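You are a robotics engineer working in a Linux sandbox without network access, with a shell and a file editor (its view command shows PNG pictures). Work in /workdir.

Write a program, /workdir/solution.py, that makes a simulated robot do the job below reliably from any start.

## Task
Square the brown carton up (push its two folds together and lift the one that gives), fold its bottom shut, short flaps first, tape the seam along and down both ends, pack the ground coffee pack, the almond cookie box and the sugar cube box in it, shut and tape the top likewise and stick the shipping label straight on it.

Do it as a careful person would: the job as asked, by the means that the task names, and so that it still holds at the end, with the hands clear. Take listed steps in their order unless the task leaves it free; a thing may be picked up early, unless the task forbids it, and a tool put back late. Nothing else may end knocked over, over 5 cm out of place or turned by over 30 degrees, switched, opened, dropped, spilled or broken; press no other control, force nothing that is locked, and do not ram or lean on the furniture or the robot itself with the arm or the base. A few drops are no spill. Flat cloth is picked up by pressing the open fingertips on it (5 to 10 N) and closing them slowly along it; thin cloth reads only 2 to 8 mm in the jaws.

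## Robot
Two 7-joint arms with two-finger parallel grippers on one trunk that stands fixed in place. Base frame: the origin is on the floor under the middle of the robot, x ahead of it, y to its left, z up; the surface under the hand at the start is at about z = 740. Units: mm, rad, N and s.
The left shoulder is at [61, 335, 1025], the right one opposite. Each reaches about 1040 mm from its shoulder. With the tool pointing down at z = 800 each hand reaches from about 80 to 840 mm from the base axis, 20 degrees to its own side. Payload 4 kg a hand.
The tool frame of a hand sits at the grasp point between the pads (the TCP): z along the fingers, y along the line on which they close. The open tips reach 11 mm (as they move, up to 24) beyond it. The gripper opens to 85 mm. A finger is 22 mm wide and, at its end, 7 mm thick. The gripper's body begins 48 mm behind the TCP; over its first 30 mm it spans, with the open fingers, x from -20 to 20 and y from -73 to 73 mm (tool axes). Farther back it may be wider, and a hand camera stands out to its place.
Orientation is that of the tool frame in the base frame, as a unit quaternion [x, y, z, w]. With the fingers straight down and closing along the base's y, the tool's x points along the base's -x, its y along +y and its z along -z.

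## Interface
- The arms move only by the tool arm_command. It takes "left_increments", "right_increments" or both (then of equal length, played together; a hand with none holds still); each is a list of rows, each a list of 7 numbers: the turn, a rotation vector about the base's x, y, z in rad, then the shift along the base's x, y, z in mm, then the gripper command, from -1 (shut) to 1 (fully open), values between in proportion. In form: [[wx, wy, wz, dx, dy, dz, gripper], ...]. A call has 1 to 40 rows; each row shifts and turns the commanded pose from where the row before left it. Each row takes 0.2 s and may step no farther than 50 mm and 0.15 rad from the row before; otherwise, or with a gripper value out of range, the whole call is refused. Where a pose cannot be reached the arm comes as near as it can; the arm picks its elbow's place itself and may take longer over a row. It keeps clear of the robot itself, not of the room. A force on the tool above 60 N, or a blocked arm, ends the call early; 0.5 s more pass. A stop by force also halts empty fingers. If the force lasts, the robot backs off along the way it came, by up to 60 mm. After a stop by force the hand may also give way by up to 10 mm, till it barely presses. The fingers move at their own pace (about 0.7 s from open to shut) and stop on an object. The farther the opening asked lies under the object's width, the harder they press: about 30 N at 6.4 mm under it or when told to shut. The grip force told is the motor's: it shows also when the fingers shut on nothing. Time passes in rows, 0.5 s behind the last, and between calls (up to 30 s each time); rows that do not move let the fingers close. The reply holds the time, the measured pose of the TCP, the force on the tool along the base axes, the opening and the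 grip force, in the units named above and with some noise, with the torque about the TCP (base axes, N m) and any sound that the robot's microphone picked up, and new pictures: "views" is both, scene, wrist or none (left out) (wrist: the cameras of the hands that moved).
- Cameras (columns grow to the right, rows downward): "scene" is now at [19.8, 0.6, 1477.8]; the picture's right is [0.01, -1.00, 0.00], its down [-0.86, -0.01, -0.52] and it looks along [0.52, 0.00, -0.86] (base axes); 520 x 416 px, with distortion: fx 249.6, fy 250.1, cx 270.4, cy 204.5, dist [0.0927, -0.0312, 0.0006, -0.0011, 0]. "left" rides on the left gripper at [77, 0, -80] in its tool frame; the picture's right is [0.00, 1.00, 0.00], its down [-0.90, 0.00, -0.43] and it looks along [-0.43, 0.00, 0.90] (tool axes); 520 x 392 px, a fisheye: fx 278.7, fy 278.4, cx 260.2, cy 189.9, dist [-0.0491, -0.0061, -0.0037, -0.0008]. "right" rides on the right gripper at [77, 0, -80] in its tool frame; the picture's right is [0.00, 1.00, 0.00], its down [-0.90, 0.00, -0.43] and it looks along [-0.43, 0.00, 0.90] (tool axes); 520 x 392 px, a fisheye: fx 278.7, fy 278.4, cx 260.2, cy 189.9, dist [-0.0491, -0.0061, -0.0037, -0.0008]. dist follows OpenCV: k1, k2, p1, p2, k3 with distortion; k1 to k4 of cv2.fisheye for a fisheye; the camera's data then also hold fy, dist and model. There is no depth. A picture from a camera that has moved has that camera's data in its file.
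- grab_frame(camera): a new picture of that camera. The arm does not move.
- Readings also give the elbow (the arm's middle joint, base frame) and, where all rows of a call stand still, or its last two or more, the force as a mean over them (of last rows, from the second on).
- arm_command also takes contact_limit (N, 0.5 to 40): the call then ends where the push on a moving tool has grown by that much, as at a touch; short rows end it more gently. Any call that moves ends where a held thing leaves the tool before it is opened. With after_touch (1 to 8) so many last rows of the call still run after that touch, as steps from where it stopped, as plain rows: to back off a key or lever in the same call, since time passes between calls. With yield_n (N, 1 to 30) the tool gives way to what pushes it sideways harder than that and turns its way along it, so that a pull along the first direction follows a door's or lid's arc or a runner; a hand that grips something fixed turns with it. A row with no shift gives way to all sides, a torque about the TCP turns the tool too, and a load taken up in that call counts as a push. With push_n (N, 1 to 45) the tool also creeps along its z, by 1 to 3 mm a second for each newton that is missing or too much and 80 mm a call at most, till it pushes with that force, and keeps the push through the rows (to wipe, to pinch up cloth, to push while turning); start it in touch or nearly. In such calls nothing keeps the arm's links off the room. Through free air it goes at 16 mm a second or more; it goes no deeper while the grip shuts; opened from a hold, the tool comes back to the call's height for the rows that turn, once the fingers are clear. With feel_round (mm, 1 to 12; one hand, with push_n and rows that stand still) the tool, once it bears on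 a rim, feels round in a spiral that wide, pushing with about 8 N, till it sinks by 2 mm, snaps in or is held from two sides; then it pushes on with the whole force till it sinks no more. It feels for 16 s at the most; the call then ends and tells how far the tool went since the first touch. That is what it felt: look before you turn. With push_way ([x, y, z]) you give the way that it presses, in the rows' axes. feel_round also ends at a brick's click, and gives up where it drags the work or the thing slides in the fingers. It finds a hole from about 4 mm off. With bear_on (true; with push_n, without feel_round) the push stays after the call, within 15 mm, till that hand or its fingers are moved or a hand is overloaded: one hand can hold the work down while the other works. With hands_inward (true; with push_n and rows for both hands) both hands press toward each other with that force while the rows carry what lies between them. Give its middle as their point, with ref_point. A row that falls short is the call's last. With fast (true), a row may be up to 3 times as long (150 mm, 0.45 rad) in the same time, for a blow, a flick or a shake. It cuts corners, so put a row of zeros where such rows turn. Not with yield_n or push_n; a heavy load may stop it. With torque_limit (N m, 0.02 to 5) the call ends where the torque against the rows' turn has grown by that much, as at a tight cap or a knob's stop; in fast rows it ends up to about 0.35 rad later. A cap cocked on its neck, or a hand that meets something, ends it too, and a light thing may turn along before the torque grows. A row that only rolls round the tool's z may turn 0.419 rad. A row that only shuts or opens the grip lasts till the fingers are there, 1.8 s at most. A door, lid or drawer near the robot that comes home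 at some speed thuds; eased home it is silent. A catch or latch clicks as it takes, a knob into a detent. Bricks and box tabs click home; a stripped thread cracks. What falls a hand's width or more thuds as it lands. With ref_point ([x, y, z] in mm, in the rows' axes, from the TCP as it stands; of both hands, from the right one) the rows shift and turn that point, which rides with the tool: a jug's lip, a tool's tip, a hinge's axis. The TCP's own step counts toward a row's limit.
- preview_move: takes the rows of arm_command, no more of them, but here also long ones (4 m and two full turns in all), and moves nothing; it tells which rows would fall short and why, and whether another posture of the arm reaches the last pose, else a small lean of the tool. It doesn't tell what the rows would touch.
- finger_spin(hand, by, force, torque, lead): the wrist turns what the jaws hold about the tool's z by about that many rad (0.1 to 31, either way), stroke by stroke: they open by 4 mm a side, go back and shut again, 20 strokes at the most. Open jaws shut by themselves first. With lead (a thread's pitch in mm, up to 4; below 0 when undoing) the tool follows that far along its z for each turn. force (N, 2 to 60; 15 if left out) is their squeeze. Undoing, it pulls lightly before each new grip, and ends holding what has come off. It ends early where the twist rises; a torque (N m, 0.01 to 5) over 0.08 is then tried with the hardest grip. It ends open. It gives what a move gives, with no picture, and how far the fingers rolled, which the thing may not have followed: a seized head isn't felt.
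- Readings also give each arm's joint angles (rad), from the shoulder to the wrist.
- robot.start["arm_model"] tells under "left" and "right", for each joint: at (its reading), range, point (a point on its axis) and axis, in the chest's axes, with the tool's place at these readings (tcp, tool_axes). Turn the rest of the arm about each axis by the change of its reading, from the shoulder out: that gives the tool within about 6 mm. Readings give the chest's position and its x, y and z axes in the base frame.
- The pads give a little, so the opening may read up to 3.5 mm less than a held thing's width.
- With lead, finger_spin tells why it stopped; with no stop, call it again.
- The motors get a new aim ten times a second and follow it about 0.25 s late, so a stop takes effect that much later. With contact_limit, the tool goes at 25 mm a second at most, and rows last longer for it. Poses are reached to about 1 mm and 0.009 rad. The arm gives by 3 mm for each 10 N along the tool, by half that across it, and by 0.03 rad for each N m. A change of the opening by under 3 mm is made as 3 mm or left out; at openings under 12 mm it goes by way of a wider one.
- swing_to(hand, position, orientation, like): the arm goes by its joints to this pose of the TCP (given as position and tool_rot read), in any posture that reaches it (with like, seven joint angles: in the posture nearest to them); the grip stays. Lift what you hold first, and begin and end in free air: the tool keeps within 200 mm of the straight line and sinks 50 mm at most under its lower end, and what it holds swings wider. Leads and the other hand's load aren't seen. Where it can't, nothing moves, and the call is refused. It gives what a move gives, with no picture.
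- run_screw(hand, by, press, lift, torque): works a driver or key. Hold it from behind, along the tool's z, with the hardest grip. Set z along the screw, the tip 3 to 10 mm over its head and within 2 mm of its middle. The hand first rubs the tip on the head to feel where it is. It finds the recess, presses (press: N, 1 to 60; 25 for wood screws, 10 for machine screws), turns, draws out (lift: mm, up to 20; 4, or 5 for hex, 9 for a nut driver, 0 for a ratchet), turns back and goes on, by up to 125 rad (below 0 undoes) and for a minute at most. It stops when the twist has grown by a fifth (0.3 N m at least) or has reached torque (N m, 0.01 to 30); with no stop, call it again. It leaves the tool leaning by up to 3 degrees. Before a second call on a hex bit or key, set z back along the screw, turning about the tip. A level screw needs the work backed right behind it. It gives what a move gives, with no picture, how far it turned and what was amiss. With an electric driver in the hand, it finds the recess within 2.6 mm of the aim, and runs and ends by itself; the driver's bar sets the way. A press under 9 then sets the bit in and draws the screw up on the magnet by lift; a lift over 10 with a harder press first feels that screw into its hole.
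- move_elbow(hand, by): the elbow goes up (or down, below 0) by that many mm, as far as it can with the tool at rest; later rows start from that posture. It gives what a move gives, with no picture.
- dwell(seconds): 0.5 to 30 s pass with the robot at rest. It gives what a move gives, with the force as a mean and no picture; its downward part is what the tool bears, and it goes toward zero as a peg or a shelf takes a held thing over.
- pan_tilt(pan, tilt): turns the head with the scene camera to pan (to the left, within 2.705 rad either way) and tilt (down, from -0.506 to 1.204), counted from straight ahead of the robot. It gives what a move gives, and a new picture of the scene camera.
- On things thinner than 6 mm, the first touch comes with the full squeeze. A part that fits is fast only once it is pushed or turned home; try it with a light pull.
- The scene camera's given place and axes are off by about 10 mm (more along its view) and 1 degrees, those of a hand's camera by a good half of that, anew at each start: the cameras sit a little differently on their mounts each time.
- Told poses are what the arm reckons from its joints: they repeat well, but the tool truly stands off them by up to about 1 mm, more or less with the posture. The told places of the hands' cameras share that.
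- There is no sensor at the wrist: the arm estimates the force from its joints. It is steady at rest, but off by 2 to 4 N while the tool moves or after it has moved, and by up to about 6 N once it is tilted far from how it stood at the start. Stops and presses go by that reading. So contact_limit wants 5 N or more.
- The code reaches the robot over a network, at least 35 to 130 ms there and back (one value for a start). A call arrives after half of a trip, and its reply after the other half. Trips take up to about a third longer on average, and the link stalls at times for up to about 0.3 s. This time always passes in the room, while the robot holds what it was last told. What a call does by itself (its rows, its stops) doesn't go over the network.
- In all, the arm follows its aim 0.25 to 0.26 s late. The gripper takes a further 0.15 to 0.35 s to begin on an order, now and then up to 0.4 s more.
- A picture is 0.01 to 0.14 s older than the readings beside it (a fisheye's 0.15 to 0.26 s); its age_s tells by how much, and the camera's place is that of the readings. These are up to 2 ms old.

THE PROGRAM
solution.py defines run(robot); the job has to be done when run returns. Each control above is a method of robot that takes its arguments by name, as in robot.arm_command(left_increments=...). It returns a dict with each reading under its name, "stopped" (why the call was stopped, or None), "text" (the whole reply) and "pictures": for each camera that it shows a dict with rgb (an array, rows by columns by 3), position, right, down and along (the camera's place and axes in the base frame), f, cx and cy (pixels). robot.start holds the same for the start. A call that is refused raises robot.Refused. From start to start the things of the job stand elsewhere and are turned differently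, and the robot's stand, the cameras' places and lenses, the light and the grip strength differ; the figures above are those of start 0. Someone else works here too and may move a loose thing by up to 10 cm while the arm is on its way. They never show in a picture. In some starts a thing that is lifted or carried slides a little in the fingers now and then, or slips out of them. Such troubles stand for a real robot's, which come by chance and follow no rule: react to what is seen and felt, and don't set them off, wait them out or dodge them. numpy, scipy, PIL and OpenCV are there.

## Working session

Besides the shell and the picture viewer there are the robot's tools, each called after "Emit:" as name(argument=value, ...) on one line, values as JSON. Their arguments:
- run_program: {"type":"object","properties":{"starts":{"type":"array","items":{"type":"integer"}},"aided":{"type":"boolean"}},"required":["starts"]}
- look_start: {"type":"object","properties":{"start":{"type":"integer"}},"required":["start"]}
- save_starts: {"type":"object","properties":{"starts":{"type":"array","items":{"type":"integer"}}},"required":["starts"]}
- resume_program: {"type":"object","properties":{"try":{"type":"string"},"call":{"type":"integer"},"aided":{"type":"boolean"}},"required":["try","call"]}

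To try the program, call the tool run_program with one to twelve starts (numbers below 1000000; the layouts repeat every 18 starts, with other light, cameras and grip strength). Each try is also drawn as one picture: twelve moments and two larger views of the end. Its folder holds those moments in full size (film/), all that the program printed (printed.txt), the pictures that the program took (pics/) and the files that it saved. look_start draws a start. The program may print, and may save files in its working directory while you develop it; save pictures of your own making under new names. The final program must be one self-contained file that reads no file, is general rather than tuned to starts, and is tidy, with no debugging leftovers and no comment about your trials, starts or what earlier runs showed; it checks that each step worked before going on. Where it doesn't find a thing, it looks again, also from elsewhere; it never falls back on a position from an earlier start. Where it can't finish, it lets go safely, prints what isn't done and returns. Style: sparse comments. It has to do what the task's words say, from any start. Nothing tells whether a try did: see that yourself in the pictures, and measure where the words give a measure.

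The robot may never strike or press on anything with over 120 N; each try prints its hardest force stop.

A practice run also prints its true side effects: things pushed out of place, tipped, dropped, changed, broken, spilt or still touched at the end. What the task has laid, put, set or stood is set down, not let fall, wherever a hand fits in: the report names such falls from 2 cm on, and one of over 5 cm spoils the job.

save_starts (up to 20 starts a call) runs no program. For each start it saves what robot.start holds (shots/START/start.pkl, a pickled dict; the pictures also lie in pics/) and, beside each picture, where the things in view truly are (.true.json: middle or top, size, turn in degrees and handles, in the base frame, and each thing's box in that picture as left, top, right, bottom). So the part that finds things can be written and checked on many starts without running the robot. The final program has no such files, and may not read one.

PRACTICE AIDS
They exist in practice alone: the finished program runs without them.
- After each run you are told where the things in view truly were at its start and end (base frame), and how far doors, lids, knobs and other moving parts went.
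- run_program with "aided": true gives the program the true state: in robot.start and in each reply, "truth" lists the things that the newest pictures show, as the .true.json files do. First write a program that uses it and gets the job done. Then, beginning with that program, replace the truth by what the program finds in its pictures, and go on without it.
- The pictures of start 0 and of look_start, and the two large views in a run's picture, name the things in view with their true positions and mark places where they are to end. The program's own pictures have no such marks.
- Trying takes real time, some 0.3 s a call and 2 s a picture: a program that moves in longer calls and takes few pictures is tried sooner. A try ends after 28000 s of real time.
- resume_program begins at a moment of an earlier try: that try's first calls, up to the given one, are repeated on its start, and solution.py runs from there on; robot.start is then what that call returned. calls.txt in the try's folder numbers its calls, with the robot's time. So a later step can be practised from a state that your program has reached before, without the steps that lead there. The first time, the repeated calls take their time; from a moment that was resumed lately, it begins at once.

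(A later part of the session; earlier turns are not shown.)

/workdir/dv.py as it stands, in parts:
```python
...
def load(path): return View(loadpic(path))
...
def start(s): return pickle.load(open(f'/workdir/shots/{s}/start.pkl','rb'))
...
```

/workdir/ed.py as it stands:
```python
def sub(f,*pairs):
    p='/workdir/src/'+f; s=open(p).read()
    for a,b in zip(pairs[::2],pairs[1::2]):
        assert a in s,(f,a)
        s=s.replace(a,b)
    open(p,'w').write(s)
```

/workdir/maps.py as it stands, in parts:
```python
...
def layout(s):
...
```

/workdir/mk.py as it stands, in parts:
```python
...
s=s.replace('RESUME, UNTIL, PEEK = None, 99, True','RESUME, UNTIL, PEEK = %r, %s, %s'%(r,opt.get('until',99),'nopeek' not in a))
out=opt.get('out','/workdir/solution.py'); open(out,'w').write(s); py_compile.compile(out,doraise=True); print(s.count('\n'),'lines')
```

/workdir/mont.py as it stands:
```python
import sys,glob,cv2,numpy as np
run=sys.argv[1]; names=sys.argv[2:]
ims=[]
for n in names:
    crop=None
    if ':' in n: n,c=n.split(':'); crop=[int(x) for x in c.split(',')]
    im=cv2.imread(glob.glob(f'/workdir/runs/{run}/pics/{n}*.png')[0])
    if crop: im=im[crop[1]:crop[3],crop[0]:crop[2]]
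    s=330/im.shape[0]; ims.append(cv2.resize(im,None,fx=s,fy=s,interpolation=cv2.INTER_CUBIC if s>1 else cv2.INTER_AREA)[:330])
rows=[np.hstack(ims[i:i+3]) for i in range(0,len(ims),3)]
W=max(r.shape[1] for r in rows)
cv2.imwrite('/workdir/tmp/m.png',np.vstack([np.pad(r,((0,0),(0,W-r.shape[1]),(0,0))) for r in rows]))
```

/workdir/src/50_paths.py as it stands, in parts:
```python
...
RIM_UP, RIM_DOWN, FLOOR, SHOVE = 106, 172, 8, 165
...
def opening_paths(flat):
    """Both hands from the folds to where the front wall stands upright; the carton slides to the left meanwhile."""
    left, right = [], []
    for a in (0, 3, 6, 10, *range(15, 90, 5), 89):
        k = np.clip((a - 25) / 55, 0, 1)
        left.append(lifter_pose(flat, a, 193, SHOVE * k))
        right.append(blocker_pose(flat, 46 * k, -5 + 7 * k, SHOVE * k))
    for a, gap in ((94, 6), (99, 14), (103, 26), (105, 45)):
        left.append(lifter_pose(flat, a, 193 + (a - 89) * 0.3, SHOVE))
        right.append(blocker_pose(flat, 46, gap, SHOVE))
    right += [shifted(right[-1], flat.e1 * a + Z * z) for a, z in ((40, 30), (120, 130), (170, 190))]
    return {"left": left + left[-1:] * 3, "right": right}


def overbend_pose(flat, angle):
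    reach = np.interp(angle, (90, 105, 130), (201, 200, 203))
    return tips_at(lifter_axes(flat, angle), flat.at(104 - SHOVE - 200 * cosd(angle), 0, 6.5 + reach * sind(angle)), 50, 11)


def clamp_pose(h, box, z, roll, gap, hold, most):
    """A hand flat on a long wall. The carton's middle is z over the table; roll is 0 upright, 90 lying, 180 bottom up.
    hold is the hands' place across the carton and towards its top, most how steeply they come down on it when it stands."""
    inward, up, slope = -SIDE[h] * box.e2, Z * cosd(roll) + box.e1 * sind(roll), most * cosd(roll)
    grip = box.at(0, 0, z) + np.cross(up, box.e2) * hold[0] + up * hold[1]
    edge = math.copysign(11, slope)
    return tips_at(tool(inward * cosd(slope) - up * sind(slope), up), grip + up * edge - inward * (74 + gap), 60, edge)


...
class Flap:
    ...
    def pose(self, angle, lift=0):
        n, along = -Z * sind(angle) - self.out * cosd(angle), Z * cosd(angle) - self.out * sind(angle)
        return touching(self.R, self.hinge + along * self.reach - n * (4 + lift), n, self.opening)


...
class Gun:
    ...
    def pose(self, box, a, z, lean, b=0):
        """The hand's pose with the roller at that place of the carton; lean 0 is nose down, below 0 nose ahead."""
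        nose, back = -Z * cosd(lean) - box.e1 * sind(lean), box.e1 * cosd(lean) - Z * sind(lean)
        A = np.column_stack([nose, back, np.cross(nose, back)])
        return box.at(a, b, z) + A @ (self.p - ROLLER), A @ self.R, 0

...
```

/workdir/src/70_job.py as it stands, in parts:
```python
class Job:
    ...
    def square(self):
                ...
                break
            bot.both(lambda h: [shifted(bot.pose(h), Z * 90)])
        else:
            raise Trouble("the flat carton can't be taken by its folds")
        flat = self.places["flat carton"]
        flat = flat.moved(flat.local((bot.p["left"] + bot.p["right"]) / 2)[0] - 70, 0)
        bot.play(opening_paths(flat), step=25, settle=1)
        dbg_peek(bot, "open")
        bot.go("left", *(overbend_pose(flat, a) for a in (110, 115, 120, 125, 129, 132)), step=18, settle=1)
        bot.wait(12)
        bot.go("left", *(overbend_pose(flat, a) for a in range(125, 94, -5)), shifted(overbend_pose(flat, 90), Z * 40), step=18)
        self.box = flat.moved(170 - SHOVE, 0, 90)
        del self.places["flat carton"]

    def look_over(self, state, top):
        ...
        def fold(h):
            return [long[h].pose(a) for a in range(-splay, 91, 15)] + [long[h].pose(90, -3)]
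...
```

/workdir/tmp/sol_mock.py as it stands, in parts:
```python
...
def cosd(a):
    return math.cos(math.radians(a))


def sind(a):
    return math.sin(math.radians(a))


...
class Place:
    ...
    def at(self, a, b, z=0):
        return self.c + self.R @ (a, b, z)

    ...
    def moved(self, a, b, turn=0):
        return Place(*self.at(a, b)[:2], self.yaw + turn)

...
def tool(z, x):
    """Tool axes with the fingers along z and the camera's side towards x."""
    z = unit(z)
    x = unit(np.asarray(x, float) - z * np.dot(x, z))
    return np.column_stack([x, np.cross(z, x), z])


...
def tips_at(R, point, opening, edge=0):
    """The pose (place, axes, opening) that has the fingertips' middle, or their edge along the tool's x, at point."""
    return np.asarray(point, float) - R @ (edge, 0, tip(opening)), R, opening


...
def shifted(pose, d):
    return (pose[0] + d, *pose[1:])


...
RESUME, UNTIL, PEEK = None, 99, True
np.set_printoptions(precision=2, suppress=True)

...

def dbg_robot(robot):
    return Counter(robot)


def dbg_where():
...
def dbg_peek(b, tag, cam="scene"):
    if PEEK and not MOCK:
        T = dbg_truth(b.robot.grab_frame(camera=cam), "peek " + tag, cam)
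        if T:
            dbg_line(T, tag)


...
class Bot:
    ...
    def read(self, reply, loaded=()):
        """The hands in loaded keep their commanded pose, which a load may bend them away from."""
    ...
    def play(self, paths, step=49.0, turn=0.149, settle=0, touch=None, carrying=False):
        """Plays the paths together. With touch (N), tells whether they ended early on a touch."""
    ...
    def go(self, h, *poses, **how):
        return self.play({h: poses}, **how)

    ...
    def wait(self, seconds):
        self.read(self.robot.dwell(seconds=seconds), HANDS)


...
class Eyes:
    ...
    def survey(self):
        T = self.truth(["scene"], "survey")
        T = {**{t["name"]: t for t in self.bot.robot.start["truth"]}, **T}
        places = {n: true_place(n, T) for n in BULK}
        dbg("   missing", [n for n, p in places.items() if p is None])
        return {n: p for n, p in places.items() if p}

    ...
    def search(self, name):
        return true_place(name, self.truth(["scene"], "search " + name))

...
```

View /workdir/runs/022_start22/film.png

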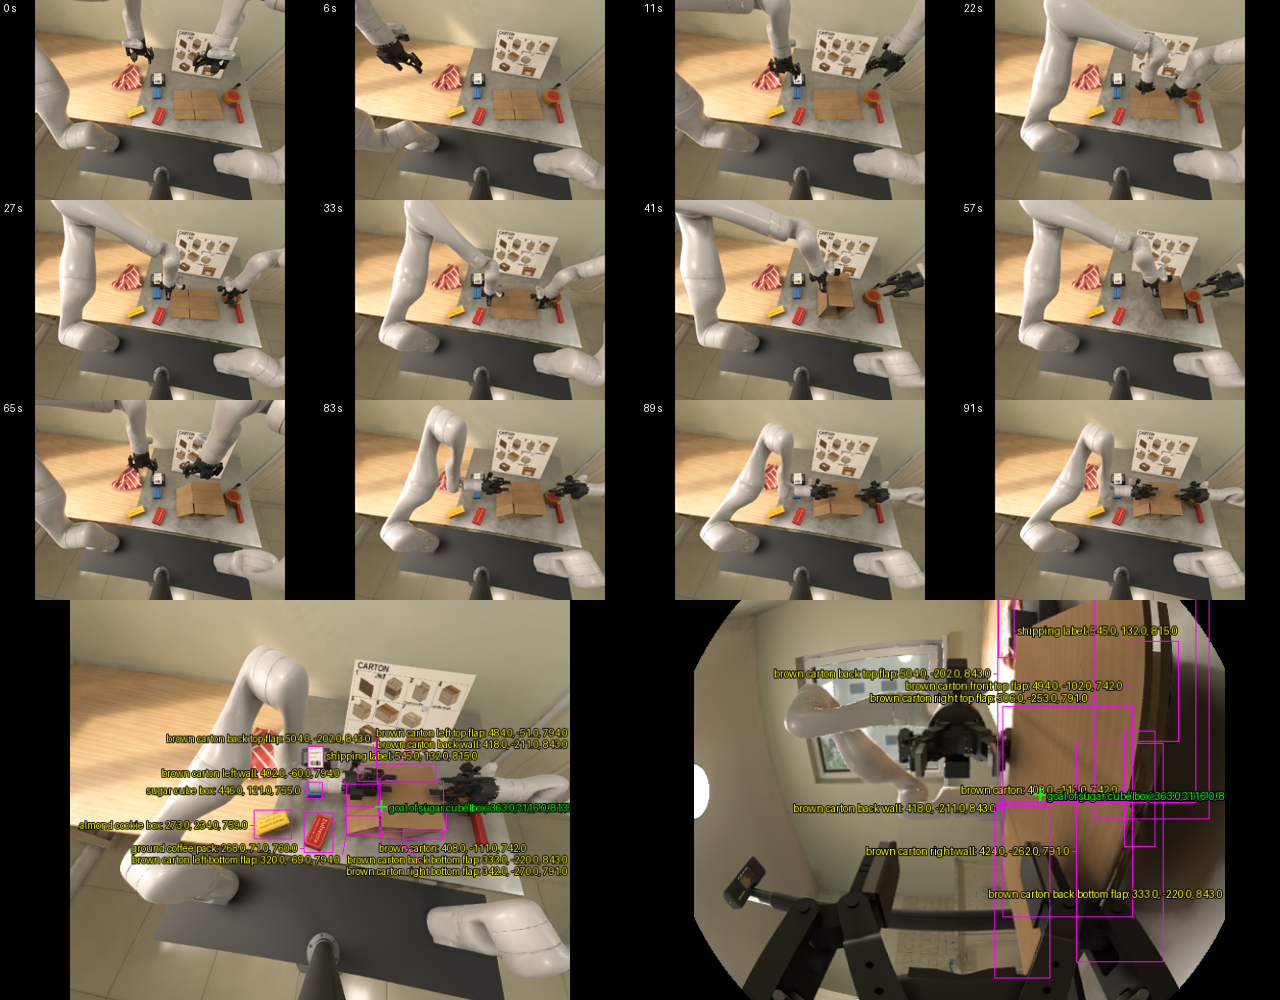

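```bash
cd /workdir && for d in runs/016_*; do echo $d; grep -v '^        q' $d/log.txt | grep -A1 '^over\|^let go\|^back' | grep -v '^--' | cut -c1-130; done; sed -n 120,140p dev/e3.py
```

```text
runs/016_start22
over t=18.6 |l 417,-213,916 F0.1,-0.5,2.7 w49 |r 463,-469,954 F0.1,0.1,2.9 w50
   T  c=410,-156,820 yaw=100.0 tilt=132 bb=0 bt=-0 bw=48 fb=-0 ft=-0 lb=0 lt=-0 lw=132 rb=0
back t=35.3 STOP:stopped in row 3 (left hand): the held thing left the tool; the comman |l 414,-192,930 F0.0,0.3,0.3 w49 |r 463,-4
   T  c=408,-145,827 yaw=100.0 tilt=125 bb=0 bt=-0 bw=55 fb=-0 ft=-0 lb=0 lt=0 lw=125 rb=0
let go t=36.9 |l 413,-192,980 F-0.3,-0.9,0.0 w49 |r 463,-469,954 F0.0,-0.1,2.8 w50
   T  c=398,-83,843 yaw=-80.0 tilt=87 bb=0 bt=-0 bw=93 fb=-0 ft=-0 lb=0 lt=0 lw=87 rw=87
runs/016_start4
over t=17.7 |l 416,-212,915 F1.0,-0.5,1.8 w50 |r 464,-468,954 F1.6,0.5,-0.2 w50
   T  c=407,-155,819 yaw=100.0 tilt=132 bb=-0 bt=-0 bw=48 fb=0 ft=0 lb=0 lt=0 lw=132 rb=1
back t=20.7 |l 390,-63,965 F-0.5,0.0,-0.2 w50 |r 464,-468,954 F1.7,0.5,-0.1 w50
   T  c=394,-80,843 yaw=-80.0 tilt=85 bb=-0 bt=-0 bw=95 fb=0 ft=0 lb=0 lt=0 lw=85 rw=85
let go t=22.2 |l 390,-63,1015 F0.6,0.4,-0.4 w50 |r 464,-468,954 F1.7,0.5,-0.1 w50
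   T  c=390,-54,836 yaw=-80.0 tilt=69 bb=-0 bt=-0 bw=111 fb=0 ft=0 lb=0 lt=0 lw=69 rw=69
runs/016_start40
over t=18.1 |l 418,-217,911 F0.5,-0.2,2.8 w50 |r 462,-466,956 F1.1,-1.6,1.2 w50
   T  c=407,-158,817 yaw=100.0 tilt=134 bb=-0 bt=-0 bw=46 fb=0 ft=0 lb=0 lt=0 lw=134 rb=0
back t=21.2 |l 392,-63,965 F0.7,0.5,0.3 w50 |r 462,-466,956 F0.9,-1.5,1.5 w50
   T  c=393,-81,843 yaw=-80.0 tilt=85 bb=-0 bt=-0 bw=95 fb=0 ft=0 lb=0 lt=0 lw=85 rw=85
let go t=22.7 |l 392,-63,1016 F-0.8,-0.6,0.7 w50 |r 462,-466,956 F0.9,-1.4,1.5 w50
   T  c=390,-59,838 yaw=-80.0 tilt=72 bb=-0 bt=-0 bw=108 fb=0 ft=0 lb=0 lt=0 lw=72 rw=72


def run(robot):
    b = Bot(robot)
    b.arm = {h: Arm(robot.start, h) for h in HANDS}
    v = variant(robot)
    c, u = vec(401, -117, TABLE), rot(Z, -80)[:, 0]
    over, hold, z0, goals = [(132, 0, 3, (90, 125)), (132, 15, 3, (110,)), (134, 0, 3, (135,))][v % 3]
    b.play({"left": [(vec(400, 100, 980), tool(-Z, -Y), 50)], "right": [(vec(450, -350, 980), tool(-Z, Y), 50)]}, step=50, turn=0.15)
    c = square(b, c, u, over, hold, z0)
    e1, a = np.cross(Z, u), 75
    T = peek(b)
    if "back wall" in T and "brown carton" in T and T["brown carton"]["centre"][2] > 800:
        c = (vec(*T["back wall"]["centre"]) + T["brown carton"]["centre"]) / 2
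        a = 180 - T["back wall"]["now"]
        c = c + u * 100 * cosd(a)
        c[2] = TABLE
        log("tube", c, a)
    else:
        return away(b)
    goal, g1 = vec(480, -190, TABLE), rot(Z, 15)[:, 0]
```

```bash
cd /workdir && ./lg 022_start9 1 9; ./lg 022_start14 1 9; python3 - <<'E'
import json
for s in (9,14,22):
    for l in open(f'/workdir/runs/022_start{s}/seen.jsonl'):
        d=json.loads(l)
        if d['tag'] in('survey','closer'): print(s,d['tag'],d['cam'],[k for k in d['truth'] if 'flap' not in k and 'wall' not in k])
E
python3 mont.py 022_start9 005_scene && python3 -c "
import cv2,numpy as np
cv2.imwrite('/workdir/tmp/m.png',np.hstack([cv2.imread('/workdir/runs/022_start%d/pics/005_scene.png'%s) for s in (9,14,22)]))"
```

```text
== 0 finding the things  call 0 t=0 
#1 survey:846 t=5 |l 331,400,1081 F1,0,0 w85 |r 330,-520,1080 F0,-0,0 w85
   missing ['tape gun', 'leaflet']
#5 survey:859 t=9 |l 677,167,1030 F0,0,1 w85 |r 690,-117,1030 F-0,0,-0 w85
== 1 squaring the carton  call 7 t=9 
   try 664 -28 -90 cost 18 ease 0.50
#8 slide:884 t=13 |l 683,-26,877 F-0,1,0 w0 |r 680,-208,874 F0,-1,-0 w0
#12 slide:887 t=15 |l 683,-24,791 F-0,-0,-1 w0 |r 680,-208,789 F0,-1,1 w0
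#13 slide:888 t=16 |l 684,-25,775 F-1,-0,4 w0 |r 681,-208,776 F-3,-2,10 w0
== 0 finding the things  call 0 t=0 
#1 survey:846 t=5 |l 330,400,1080 F-0,0,0 w85 |r 331,-520,1080 F1,1,-0 w85
   missing ['leaflet']
#5 survey:859 t=8 |l 580,169,1030 F0,0,1 w85 |r 523,-328,1030 F-1,1,-0 w85
== 1 squaring the carton  call 7 t=8 
   try 423 -112 -84 cost 19 ease 0.50
#8 slide:884 t=13 |l 442,-112,875 F-1,-0,0 w0 |r 459,-291,874 F0,1,1 w0
#12 slide:887 t=14 |l 442,-112,789 F-0,1,2 w0 |r 460,-291,790 F-0,1,0 w0
#13 slide:888 t=16 |l 441,-112,774 F-0,2,9 w0 |r 460,-290,776 F-3,1,13 w0
9 survey scene ['brown carton', 'ground coffee pack', 'inside', 'almond cookie box', 'sugar cube box', 'shipping label']
9 closer left ['brown carton', 'ground coffee pack', 'inside', 'almond cookie box', 'sugar cube box', 'shipping label', 'label feeder']
9 closer right ['brown carton', 'ground coffee pack', 'inside', 'almond cookie box', 'sugar cube box', 'shipping label', 'label feeder', 'carton leaflet']
14 survey scene ['brown carton', 'ground coffee pack', 'inside', 'almond cookie box', 'sugar cube box', 'shipping label', 'red tape gun']
14 closer left ['ground coffee pack', 'inside', 'almond cookie box', 'sugar cube box', 'shipping label', 'red tape gun', 'label feeder', 'red napkin', 'carton leaflet']
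14 closer right ['ground coffee pack', 'inside', 'almond cookie box', 'sugar cube box', 'shipping label', 'red tape gun', 'label feeder', 'red napkin', 'carton leaflet']
22 survey scene ['brown carton', 'ground coffee pack', 'inside', 'almond cookie box', 'sugar cube box', 'shipping label', 'red tape gun', 'red napkin']
22 closer left ['brown carton', 'ground coffee pack', 'inside', 'almond cookie box', 'sugar cube box', 'shipping label', 'label feeder', 'red tape gun']
22 closer right ['brown carton', 'ground coffee pack', 'inside', 'almond cookie box', 'sugar cube box', 'shipping label', 'label feeder', 'red tape gun', 'red napkin']
22 closer left ['brown carton', 'ground coffee pack', 'inside', 'almond cookie box', 'sugar cube box', 'shipping label', 'red tape gun', 'label feeder']
```

View /workdir/tmp/m.png

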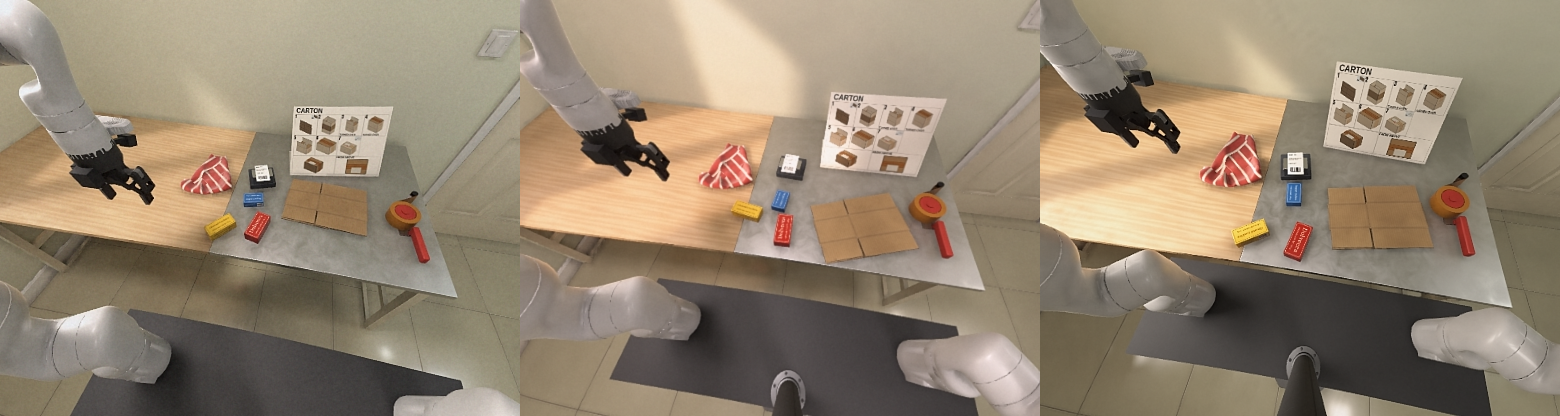

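```bash
cd /workdir && cat > known.py <<'E'
"""Collects the true start places per layout, and start numbers by camera f -> tmp/known.json"""
import json,glob,re,os,maps,dv
K={str(n):{k:dict(centre=t['centre'],yaw=t['yaw']) for k,t in maps.layout(n).items() if k in('red tape gun','carton leaflet','shipping label')} for n in range(18)}
F={}
for f in glob.glob('/workdir/runs/*/seen.jsonl'):
    n=int(re.search(r'start(\d+)',f)[1])
    for l in open(f):
        d=json.loads(l)
        for k,t in d['truth'].items():
            if k=='carton leaflet': K[str(n%18)].setdefault(k,dict(centre=t['centre'],yaw=t['yaw']))
for d in glob.glob('/workdir/shots/*'):
    n=int(os.path.basename(d)); F['%.2f'%json.load(open(d+'/pics/000_scene.json'))['cx']+'%.2f'%json.load(open(d+'/pics/000_scene.json'))['f']]=n
json.dump(dict(K=K,F=F),open('/workdir/tmp/known.json','w')); json.dump({n:v['carton leaflet'] for n,v in K.items() if 'carton leaflet' in v},open('/workdir/tmp/leaf.json','w'))
print(len(F),[n for n,v in K.items() if len(v)<3])
E
python3 known.py
python3 - <<'E'
from ed import sub
sub('05_dbg.py','np.set_printoptions','KNOWN, START = None, [-1]\nnp.set_printoptions',
'''def dbg_robot(robot):
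''','''def dbg_robot(robot):
    pic = robot.start["pictures"]["scene"]
    START[0] = KNOWN["F"].get("%.2f%.2f" % (pic["cx"], pic["f"]), -1)
''')
sub('45_truth.py','T = {**{t["name"]','T = {**KNOWN["K"][str(START[0] % 18)], **{t["name"]')
s=open('/workdir/mk.py').read()
s=s.replace("out=opt.get(","s=s.replace('KNOWN, START = None','KNOWN, START = '+open('/workdir/tmp/known.json').read())\nout=opt.get(")
open('/workdir/mk.py','w').write(s)
sub('50_paths.py','''def clamp_pose(''','''def bending_pose(flat, angle, lift=0):
    """The right fingertips on the top wall of the tube, close to its left fold."""
    return tips_at(tool(-Z - flat.e1 * 1.6, -flat.e1), flat.at(126 - SHOVE - 200 * cosd(angle), 0, 6.5 + lift + 200 * sind(angle)), 50, -11)


def clamp_pose(''')
sub('70_job.py','''        bot.go("left", *(overbend_pose(flat, a) for a in (110, 115, 120, 125, 129, 132)), step=18, settle=1)
        bot.wait(12)
        bot.go("left", *(overbend_pose(flat, a) for a in range(125, 94, -5)), shifted(overbend_pose(flat, 90), Z * 40), step=18)
''','''        if START[0] == 14:
            bot.go("left", *(shifted(overbend_pose(flat, a), flat.e1 * 3) for a in (108, 111, 114)), step=10, settle=1)
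            dbg_peek(bot, "bent")
            bot.wait(28)
            dbg_peek(bot, "held")
            bot.go("left", *(overbend_pose(flat, a) for a in range(110, 94, -5)), shifted(overbend_pose(flat, 90), Z * 40), step=18)
        else:
            most, hold = (124, 18) if START[0] == 9 else (120, 25)
            bot.go("right", bending_pose(flat, 105, 35), bending_pose(flat, 105, 10), step=40)
            bot.go("right", *(bending_pose(flat, a) for a in (105, 109, 113)), step=8)
            dbg_peek(bot, "taken")
            bot.play({"left": [shifted(bot.pose("left"), Z * 30 - flat.e1 * 60)], "right": [bending_pose(flat, most)]}, step=20, settle=1)
            dbg_peek(bot, "bent")
            bot.wait(hold)
            dbg_peek(bot, "held")
            bot.go("right", *(bending_pose(flat, a) for a in range(115, 94, -5)), bending_pose(flat, 92, 40), step=14)
''','''        self.box = flat.moved(170 - SHOVE, 0, 90)
''','''        self.box = flat.moved(170 - SHOVE, 0, 90)
        dbg_peek(bot, "free")
''')
sub('50_paths.py','((40, 30), (120, 130), (170, 190))','((40, 30), (120, 130), (150, 225))')
E
python3 mk.py truth out=tmp/sol_mock.py; python3 mock.py 17 9 22 14 | cut -c1-300; python3 mk.py truth
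```

```text
57 ['1', '3', '5', '6', '8', '10', '13', '15', '17']
1222 lines
start 9 t=459 calls=193 cpu=6 tapeR1 carrR0 pickL1 tapeR1 labeL!2 
     square:938 hands 19; square:939 hands 20; pick:1131 left label 1
start 22 t=483 calls=196 cpu=6 carrL1 carrR1 tapeR0 spreL1 pickL2 pickL1 
     square:938 hands 19; square:939 hands 20; spread:1002 hands 10; label:1177 left UNR [4] -25; label:1177 left UNR [5] -36
start 14 t=475 calls=194 cpu=5 carrL1 carrR1 tapeR1 spreL1 labeL2 labeL!2 
     square:938 hands 19; square:939 hands 20
1222 lines
```

Emit:
run_program(starts=[14,9,22], aided=true)

```text
start 14: the program ran to its end; ended at 101 s after 49 calls; force stops 0; side effects: coffee carton is still touched; coffee carton back is still touched; picture: runs/023_start14/film.png
truly, at the start (base frame, mm): brown carton middle [429.0, -135.0, 742.0], turned -72.0 degrees; ground coffee pack middle [381.0, 84.0, 760.0], turned 1.0 degrees; brown carton inside top [387.0, -149.0, 813.0], turned -72.0 degrees; almond cookie box middle [442.0, 238.0, 759.0], turned -100.0 degrees; sugar cube box middle [512.0, 117.0, 755.0], turned 173.0 degrees; shipping label middle [668.0, 101.0, 815.0], turned -93.0 degrees; brown carton back wall middle [473.0, -268.0, 751.0], turned to 178.0 degrees (shut 90.0, open 0.0); brown carton back top flap middle [555.0, -241.0, 751.0], turned to 0.0 degrees (shut 90.0, open 0.0); brown carton back bottom flap middle [391.0, -295.0, 751.0], turned to 0.0 degrees (shut 90.0, open 0.0); label feeder middle [698.0, 99.0, 777.0], turned -93.0 degrees; brown carton front top flap middle [511.0, -108.0, 742.0], turned to 0.0 degrees (shut 90.0, open 0.0); brown carton left wall middle [420.0, -107.0, 748.0], turned to 2.0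 degrees (shut 90.0, open 0.0); brown carton left top flap middle [498.0, -81.0, 748.0], turned to 0.0 degrees (shut 90.0, open 0.0); brown carton front bottom flap middle [347.0, -163.0, 742.0], turned to 0.0 degrees (shut 90.0, open 0.0); brown carton left bottom flap middle [341.0, -133.0, 748.0], turned to 0.0 degrees (shut 90.0, open 0.0); red tape gun middle [515.0, -456.0, 769.0], turned 1.0 degrees
truly, at the end (base frame, mm): brown carton middle [448.0, -142.0, 932.0], turned -161.0 degrees; ground coffee pack middle [381.0, 84.0, 760.0], turned 1.0 degrees; brown carton inside top [469.0, -210.0, 978.0], turned -161.0 degrees; almond cookie box middle [442.0, 238.0, 759.0], turned -100.0 degrees; sugar cube box middle [512.0, 117.0, 755.0], turned 173.0 degrees; shipping label middle [668.0, 101.0, 815.0], turned -93.0 degrees; brown carton back wall middle [491.0, -280.0, 935.0], turned to 91.8 degrees (shut 90.0, open 0.0); brown carton front bottom flap middle [444.0, -142.0, 1018.0], turned to 0.1 degrees (shut 90.0, open 0.0); brown carton back bottom flap middle [487.0, -279.0, 1021.0], turned to -0.0 degrees (shut 90.0, open 0.0); brown carton left wall middle [566.0, -178.0, 938.0], turned to 88.2 degrees (shut 90.0, open 0.0); brown carton back top flap middle [495.0, -280.0, 848.0], turned to -0.0 degrees (shut 90.0, open 0.0); brown carton front top flap middle [452.0, -143.0, 846.0], turned to 0.1 degrees (shut 90.0, open 0.0); brown carton left bottom flap middle [562.0, -178.0, 1020.0], turned to 0.0 degrees (shut 90.0, open 0.0); brown carton left top flap middle [570.0, -179.0, 855.0], turned to 0.0 degrees (shut 90.0, open 0.0); brown carton right wall middle [373.0, -244.0, 929.0], turned to 88.2 degrees (shut 90.0, open 0.0); brown carton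 right bottom flap middle [370.0, -243.0, 1011.0], turned to 1.0 degrees (shut 90.0, open 0.0)
truly, parts that move: brown carton back wall turns from 90 (shut) to 0 (open) degrees: 178 at the start, 60.1 to 178 on the way, 91.8 at the end; brown carton back top flap turns from 90 (shut) to 0 (open) degrees: 0 at the start, 0 to 0 on the way, -0 at the end; brown carton back bottom flap turns from 90 (shut) to 0 (open) degrees: 0 at the start, 0 to 0 on the way, -0 at the end; brown carton front top flap turns from 90 (shut) to 0 (open) degrees: 0 at the start, 0 to 0.1 on the way, 0.1 at the end; brown carton left wall turns from 90 (shut) to 0 (open) degrees: 2 at the start, 2 to 119.9 on the way, 88.2 at the end; brown carton left top flap turns from 90 (shut) to 0 (open) degrees: 0 at the start, 0 to 0 on the way, 0 at the end; brown carton front bottom flap turns from 90 (shut) to 0 (open) degrees: 0 at the start, 0 to 0.1 on the way, 0.1 at the end; brown carton left bottom flap turns from 90 (shut) to 0 (open) degrees: 0 at the start, 0 to 0 on the way, 0 at the end
Stopped: the held thing slipped out. Not done: standing it bottom up, folding the bottom, taping the bottom, turning the carton over, opening the top, packing, folding the top, taping the top, labelling.

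start 9: the program ran to its end; ended at 235 s after 124 calls; force stops 0; side effects: coffee carton is still touched; coffee carton back top is still touched; coffee carton front bottom is still touched; picture: runs/023_start9/film.png
truly, at the start (base frame, mm): ground coffee pack middle [507.0, 143.0, 760.0], turned -14.0 degrees; brown carton inside top [646.0, -44.0, 813.0], turned -95.0 degrees; almond cookie box middle [483.0, 286.0, 759.0], turned -43.0 degrees; sugar cube box middle [645.0, 192.0, 755.0], turned 104.0 degrees; shipping label middle [757.0, 175.0, 815.0], turned -72.0 degrees; brown carton back bottom flap middle [592.0, -179.0, 751.0], turned to 0.0 degrees (shut 90.0, open 0.0); brown carton front bottom flap middle [604.0, -40.0, 742.0], turned to 0.0 degrees (shut 90.0, open 0.0); brown carton left bottom flap middle [611.0, -10.0, 748.0], turned to 0.0 degrees (shut 90.0, open 0.0); label feeder middle [785.0, 185.0, 777.0], turned -72.0 degrees; brown carton back wall middle [678.0, -187.0, 751.0], turned to 178.0 degrees (shut 90.0, open 0.0); brown carton left wall middle [693.0, -18.0, 748.0], turned to 2.0 degrees (shut 90.0, open 0.0); red napkin middle [753.0, 421.0, 748.0], its own corners [[722.0, 548.0, 741.0], [791.0, 366.0, 754.0], [769.0, 468.0, 755.0], [880.0, 415.0, 749.0]], 36% lying open
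truly, at the end (base frame, mm): brown carton middle [541.0, -64.0, 989.0], turned -4.0 degrees; ground coffee pack middle [507.0, 143.0, 760.0], turned -14.0 degrees; almond cookie box middle [483.0, 286.0, 759.0], turned -43.0 degrees; sugar cube box middle [645.0, 192.0, 755.0], turned 104.0 degrees; shipping label middle [757.0, 175.0, 815.0], turned -72.0 degrees; brown carton back top flap middle [543.0, -209.0, 1002.0], turned to 37.5 degrees (shut 90.0, open 0.0); brown carton front bottom flap middle [515.0, -65.0, 924.0], turned to 72.0 degrees (shut 90.0, open 0.0); brown carton back wall middle [514.0, -191.0, 928.0], turned to 92.8 degrees (shut 90.0, open 0.0); brown carton left wall middle [433.0, -121.0, 996.0], turned to 87.2 degrees (shut 90.0, open 0.0); brown carton left top flap middle [459.0, -159.0, 1064.0], turned to 1.4 degrees (shut 90.0, open 0.0); brown carton front top flap middle [567.0, -105.0, 1061.0], turned to -0.0 degrees (shut 90.0, open 0.0); brown carton back bottom flap middle [499.0, -133.0, 877.0], turned to 49.7 degrees (shut 90.0, open 0.0); brown carton right top flap middle [647.0, -173.0, 989.0], turned to -0.4 degrees (shut 90.0, open 0.0); brown carton right wall middle [622.0, -135.0, 921.0], turned to 87.2 degrees (shut 90.0, open 0.0); red tape gun middle [613.0, -421.0, 769.0], turned 2.0 degrees; label feeder middle [785.0, 185.0, 777.0], turned -72.0 degrees
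truly, parts that move: brown carton back bottom flap turns from 90 (shut) to 0 (open) degrees: 0 at the start, -1.5 to 87.4 on the way, 49.7 at the end; brown carton front bottom flap turns from 90 (shut) to 0 (open) degrees: 0 at the start, -1.1 to 90 on the way, 72 at the end; brown carton left bottom flap turns from 90 (shut) to 0 (open) degrees: 0 at the start, 0 to 110.7 on the way, 89.2 at the end; brown carton back wall turns from 90 (shut) to 0 (open) degrees: 178 at the start, 57.5 to 178 on the way, 92.8 at the end; brown carton left wall turns from 90 (shut) to 0 (open) degrees: 2 at the start, 2 to 122.5 on the way, 87.2 at the end; brown carton right wall turns from 90 (shut) to 0 (open) degrees: 2 at the start, 2 to 122.5 on the way, 87.2 at the end; brown carton right top flap turns from 90 (shut) to 0 (open) degrees: -0 at the start, -0.4 to 0.1 on the way, -0.4 at the end; brown carton back top flap turns from 90 (shut) to 0 (open) degrees: 0 at the start, -0.1 to 39 on the way, 37.5 at the end
Stopped: the held thing slipped out. Not done: turning the carton over, opening the top, packing, folding the top, taping the top, labelling.

start 22: the program ran to its end; ended at 105 s after 54 calls; force stops 0; side effects: coffee carton is still touched; coffee carton back is still touched; picture: runs/023_start22/film.png
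truly, at the start (base frame, mm): brown carton middle [401.0, -117.0, 742.0], turned -80.0 degrees; ground coffee pack middle [268.0, 71.0, 760.0], turned 168.0 degrees; brown carton inside top [357.0, -125.0, 813.0], turned -80.0 degrees; almond cookie box middle [273.0, 234.0, 759.0], turned 123.0 degrees; sugar cube box middle [446.0, 121.0, 755.0], turned -172.0 degrees; shipping label middle [545.0, 132.0, 815.0], turned -78.0 degrees; label feeder middle [574.0, 138.0, 777.0], turned -78.0 degrees; red napkin middle [552.0, 371.0, 748.0], its own corners [[522.0, 498.0, 741.0], [591.0, 316.0, 754.0], [569.0, 418.0, 755.0], [680.0, 365.0, 749.0]], 36% lying open; brown carton left wall middle [396.0, -87.0, 748.0], turned to 2.0 degrees (shut 90.0, open 0.0); brown carton left top flap middle [477.0, -73.0, 748.0], turned to 0.0 degrees (shut 90.0, open 0.0); brown carton front top flap middle [486.0, -101.0, 742.0], turned to 0.0 degrees (shut 90.0, open 0.0); brown carton back wall middle [426.0, -254.0, 751.0], turned to 178.0 degrees (shut 90.0, open 0.0); brown carton back top flap middle [511.0, -239.0, 751.0], turned to 0.0 degrees (shut 90.0, open 0.0); brown carton left bottom flap middle [315.0, -102.0, 748.0], turned to 0.0 degrees (shut 90.0, open 0.0); brown carton front bottom flap middle [316.0, -132.0, 742.0], turned to 0.0 degrees (shut 90.0, open 0.0); brown carton back bottom flap middle [341.0, -270.0, 751.0], turned to 0.0 degrees (shut 90.0, open 0.0)
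truly, at the end (base frame, mm): brown carton middle [400.0, -21.0, 866.0], turned -85.0 degrees; ground coffee pack middle [268.0, 71.0, 760.0], turned 168.0 degrees; brown carton inside top [361.0, -90.0, 896.0], turned -85.0 degrees; almond cookie box middle [273.0, 234.0, 759.0], turned 123.0 degrees; sugar cube box middle [446.0, 121.0, 755.0], turned -172.0 degrees; shipping label middle [545.0, 132.0, 815.0], turned -78.0 degrees; brown carton left wall middle [402.0, -50.0, 944.0], turned to 52.0 degrees (shut 90.0, open 0.0); brown carton back wall middle [412.0, -160.0, 835.0], turned to 128.0 degrees (shut 90.0, open 0.0); brown carton left top flap middle [484.0, -43.0, 944.0], turned to 0.0 degrees (shut 90.0, open 0.0); brown carton left bottom flap middle [320.0, -58.0, 944.0], turned to 0.0 degrees (shut 90.0, open 0.0); brown carton front top flap middle [486.0, -14.0, 866.0], turned to 0.1 degrees (shut 90.0, open 0.0); brown carton front bottom flap middle [314.0, -29.0, 866.0], turned to 0.1 degrees (shut 90.0, open 0.0); brown carton back top flap middle [498.0, -153.0, 835.0], turned to -0.0 degrees (shut 90.0, open 0.0); brown carton back bottom flap middle [326.0, -168.0, 835.0], turned to -0.0 degrees (shut 90.0, open 0.0); brown carton right wall middle [409.0, -132.0, 758.0], turned to 52.0 degrees (shut 90.0, open 0.0); brown carton right bottom flap middle [327.0, -139.0, 758.0], turned to 0.5 degrees (shut 90.0, open 0.0)
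truly, parts that move: brown carton left wall turns from 90 (shut) to 0 (open) degrees: 2 at the start, 2 to 115.4 on the way, 52 at the end; brown carton left top flap turns from 90 (shut) to 0 (open) degrees: 0 at the start, 0 to 0 on the way, 0 at the end; brown carton front top flap turns from 90 (shut) to 0 (open) degrees: 0 at the start, 0 to 0.1 on the way, 0.1 at the end; brown carton back wall turns from 90 (shut) to 0 (open) degrees: 178 at the start, 64.6 to 178 on the way, 128 at the end; brown carton back top flap turns from 90 (shut) to 0 (open) degrees: 0 at the start, 0 to 0 on the way, -0 at the end; brown carton left bottom flap turns from 90 (shut) to 0 (open) degrees: 0 at the start, 0 to 0 on the way, 0 at the end; brown carton front bottom flap turns from 90 (shut) to 0 (open) degrees: 0 at the start, 0 to 0.1 on the way, 0.1 at the end; brown carton back bottom flap turns from 90 (shut) to 0 (open) degrees: 0 at the start, 0 to 0 on the way, -0 at the end
Stopped: the held thing slipped out. Not done: standing it bottom up, folding the bottom, taping the bottom, turning the carton over, opening the top, packing, folding the top, taping the top, labelling.
```

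```bash
cd /workdir; ./lg 023_start14 20 70 140 | grep -v "T failed"; echo; ./lg 023_start22 22 80 140| grep -v "T failed"
```

```text
#29 square:939 t=43 |l 420,-81,951 F-0,0,1 w50 |r 429,-164,957 F1,2,14 w51
   T taken c=425,-96,839 yaw=96.0 tilt=108 bw=72 lw=108 rw=108
#31 square:941 t=45 |l 414,-21,981 F1,-1,-0 w50 |r 431,-185,941 F2,4,3 w52
   T bent c=426,-99,831 yaw=96.0 tilt=120 bw=60 lw=120
   T held c=426,-99,831 yaw=96.0 tilt=120 bw=60 lw=120
#35 square:945 t=74 |l 414,-21,981 F1,-1,-1 w50 |r 422,-92,1006 F1,3,-1 w50
   T free c=418,-13,836 yaw=-84.0 tilt=69 bw=111 lw=69 rw=69
== 2 standing it bottom up  call 36 t=74 box 424 -117 6.0
#37 stand:982 t=78 |l 429,153,1000 F-0,0,0 w85 |r 389,-121,1090 F-1,1,-2 w85
   T lying c=418,-13,836 yaw=-84.0 tilt=69 bw=111 lw=69 rw=69
   box off by [ 4.8 32.3] -0.2
   try 470 -210 19 cost 0 ease 0.39
   posture left -1.00 -> 0.25 [-0.32  0.75 -0.3   2.27 -1.55  1.37  1.43]
   posture right -1.00 -> 0.46 [-1.    1.08 -0.9   1.81 -0.69  1.29  0.74]
#40 carry:963 t=82 |l 411,53,1030 F2,-0,-1 w60 |r 389,-121,1090 F0,1,-1 w85
#41 carry:963 t=85 |l 411,52,1030 F1,-1,-0 w60 |r 389,-121,1090 F0,2,-1 w85
#42 carry:963 t=89 |l 411,53,1030 F3,-0,-1 w60 |r 439,-222,1090 F2,5,-0 w85
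#43 carry:963 t=90 |l 412,53,956 F2,-1,0 w60 |r 440,-222,956 F3,5,-0 w60
#44 carry:964 t=92 |l 414,30,896 F3,-0,0 w60 |r 436,-199,896 F3,5,-2 w60
#45 carry:967 t=94 |l 418,6,896 F1,11,1 w61 |r 436,-177,896 F4,-7,1 w62
   squeeze 11.7 at -6
#46 carry:974 t=100 |l 490,-103,947 F1,3,0 w60 |r 551,-284,948 F2,1,-0 w58 STOP row 25 (right hand): the held thing left the tool; the comma
FAILED the held thing slipped out | run:1217 stand:984 carry:974 both:410 play:396

   T taken c=404,-74,839 yaw=96.0 tilt=108 bw=72 lw=108 rw=108
#33 square:941 t=48 |l 395,4,980 F-0,1,0 w50 |r 415,-163,948 F-2,-8,25 w52
   T bent c=406,-86,835 yaw=96.0 tilt=115 bw=65 lw=115
   T held c=406,-86,835 yaw=96.0 tilt=115 bw=65 lw=115
#37 square:945 t=77 |l 395,4,980 F-0,1,0 w50 |r 404,-70,998 F1,0,2 w50 STOP row 13 (right hand): the held thing left the tool; the commanded
#38 square:945 t=78 |l 395,4,980 F-1,-0,-0 w50 |r 404,-67,1007 F-0,0,3 w50
   T free c=398,8,832 yaw=-85.0 tilt=63 bw=117 lw=63 rw=63
== 2 standing it bottom up  call 39 t=78 box 406 -92 6.0
#40 stand:982 t=82 |l 430,178,1000 F-2,-0,0 w85 |r 371,-95,1089 F-1,1,2 w85
   T lying c=398,8,832 yaw=-85.0 tilt=63 bw=117 lw=63
   box off by [ 1.  28.2] -0.9
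   try 470 -210 19 cost 0 ease 0.39
   posture left 0.04 -> 0.12 [-0.61  0.83 -0.6   2.31 -1.43  1.16  1.42]
   posture right -1.00 -> 0.46 [-1.12  1.26 -1.2   1.91 -0.47  1.03  0.52]
#43 carry:963 t=86 |l 391,73,1030 F-2,-0,-1 w60 |r 371,-96,1091 F-1,0,2 w85
#44 carry:963 t=90 |l 392,74,1030 F-4,1,-0 w60 |r 371,-96,1091 F-1,0,2 w85
#45 carry:963 t=94 |l 392,74,1030 F-3,0,0 w60 |r 417,-202,1090 F0,2,4 w85
#46 carry:963 t=95 |l 392,74,956 F-2,1,0 w60 |r 417,-200,955 F0,-0,4 w60
#47 carry:964 t=97 |l 394,50,897 F-2,3,3 w61 |r 414,-178,896 F1,1,3 w60
#48 carry:967 t=100 |l 398,25,893 F-2,6,0 w61 |r 414,-153,896 F2,-4,2 w63
   squeeze 4.1 at -6
#49 carry:967 t=102 |l 398,21,894 F-1,6,-1 w60 |r 413,-148,896 F3,-4,2 w65
   squeeze 4.2 at -10
#50 carry:967 t=103 |l 398,19,893 F-2,8,0 w62 |r 413,-146,895 F3,-7,2 w66
   squeeze 6.5 at -14
#51 carry:974 t=104 |l 397,15,937 F-2,3,-1 w60 |r 412,-143,939 F0,-1,2 w63 STOP row 4 (left hand): the held thing left the tool; the command
FAILED the held thing slipped out | run:1217 stand:984 carry:974 both:410 play:396
```

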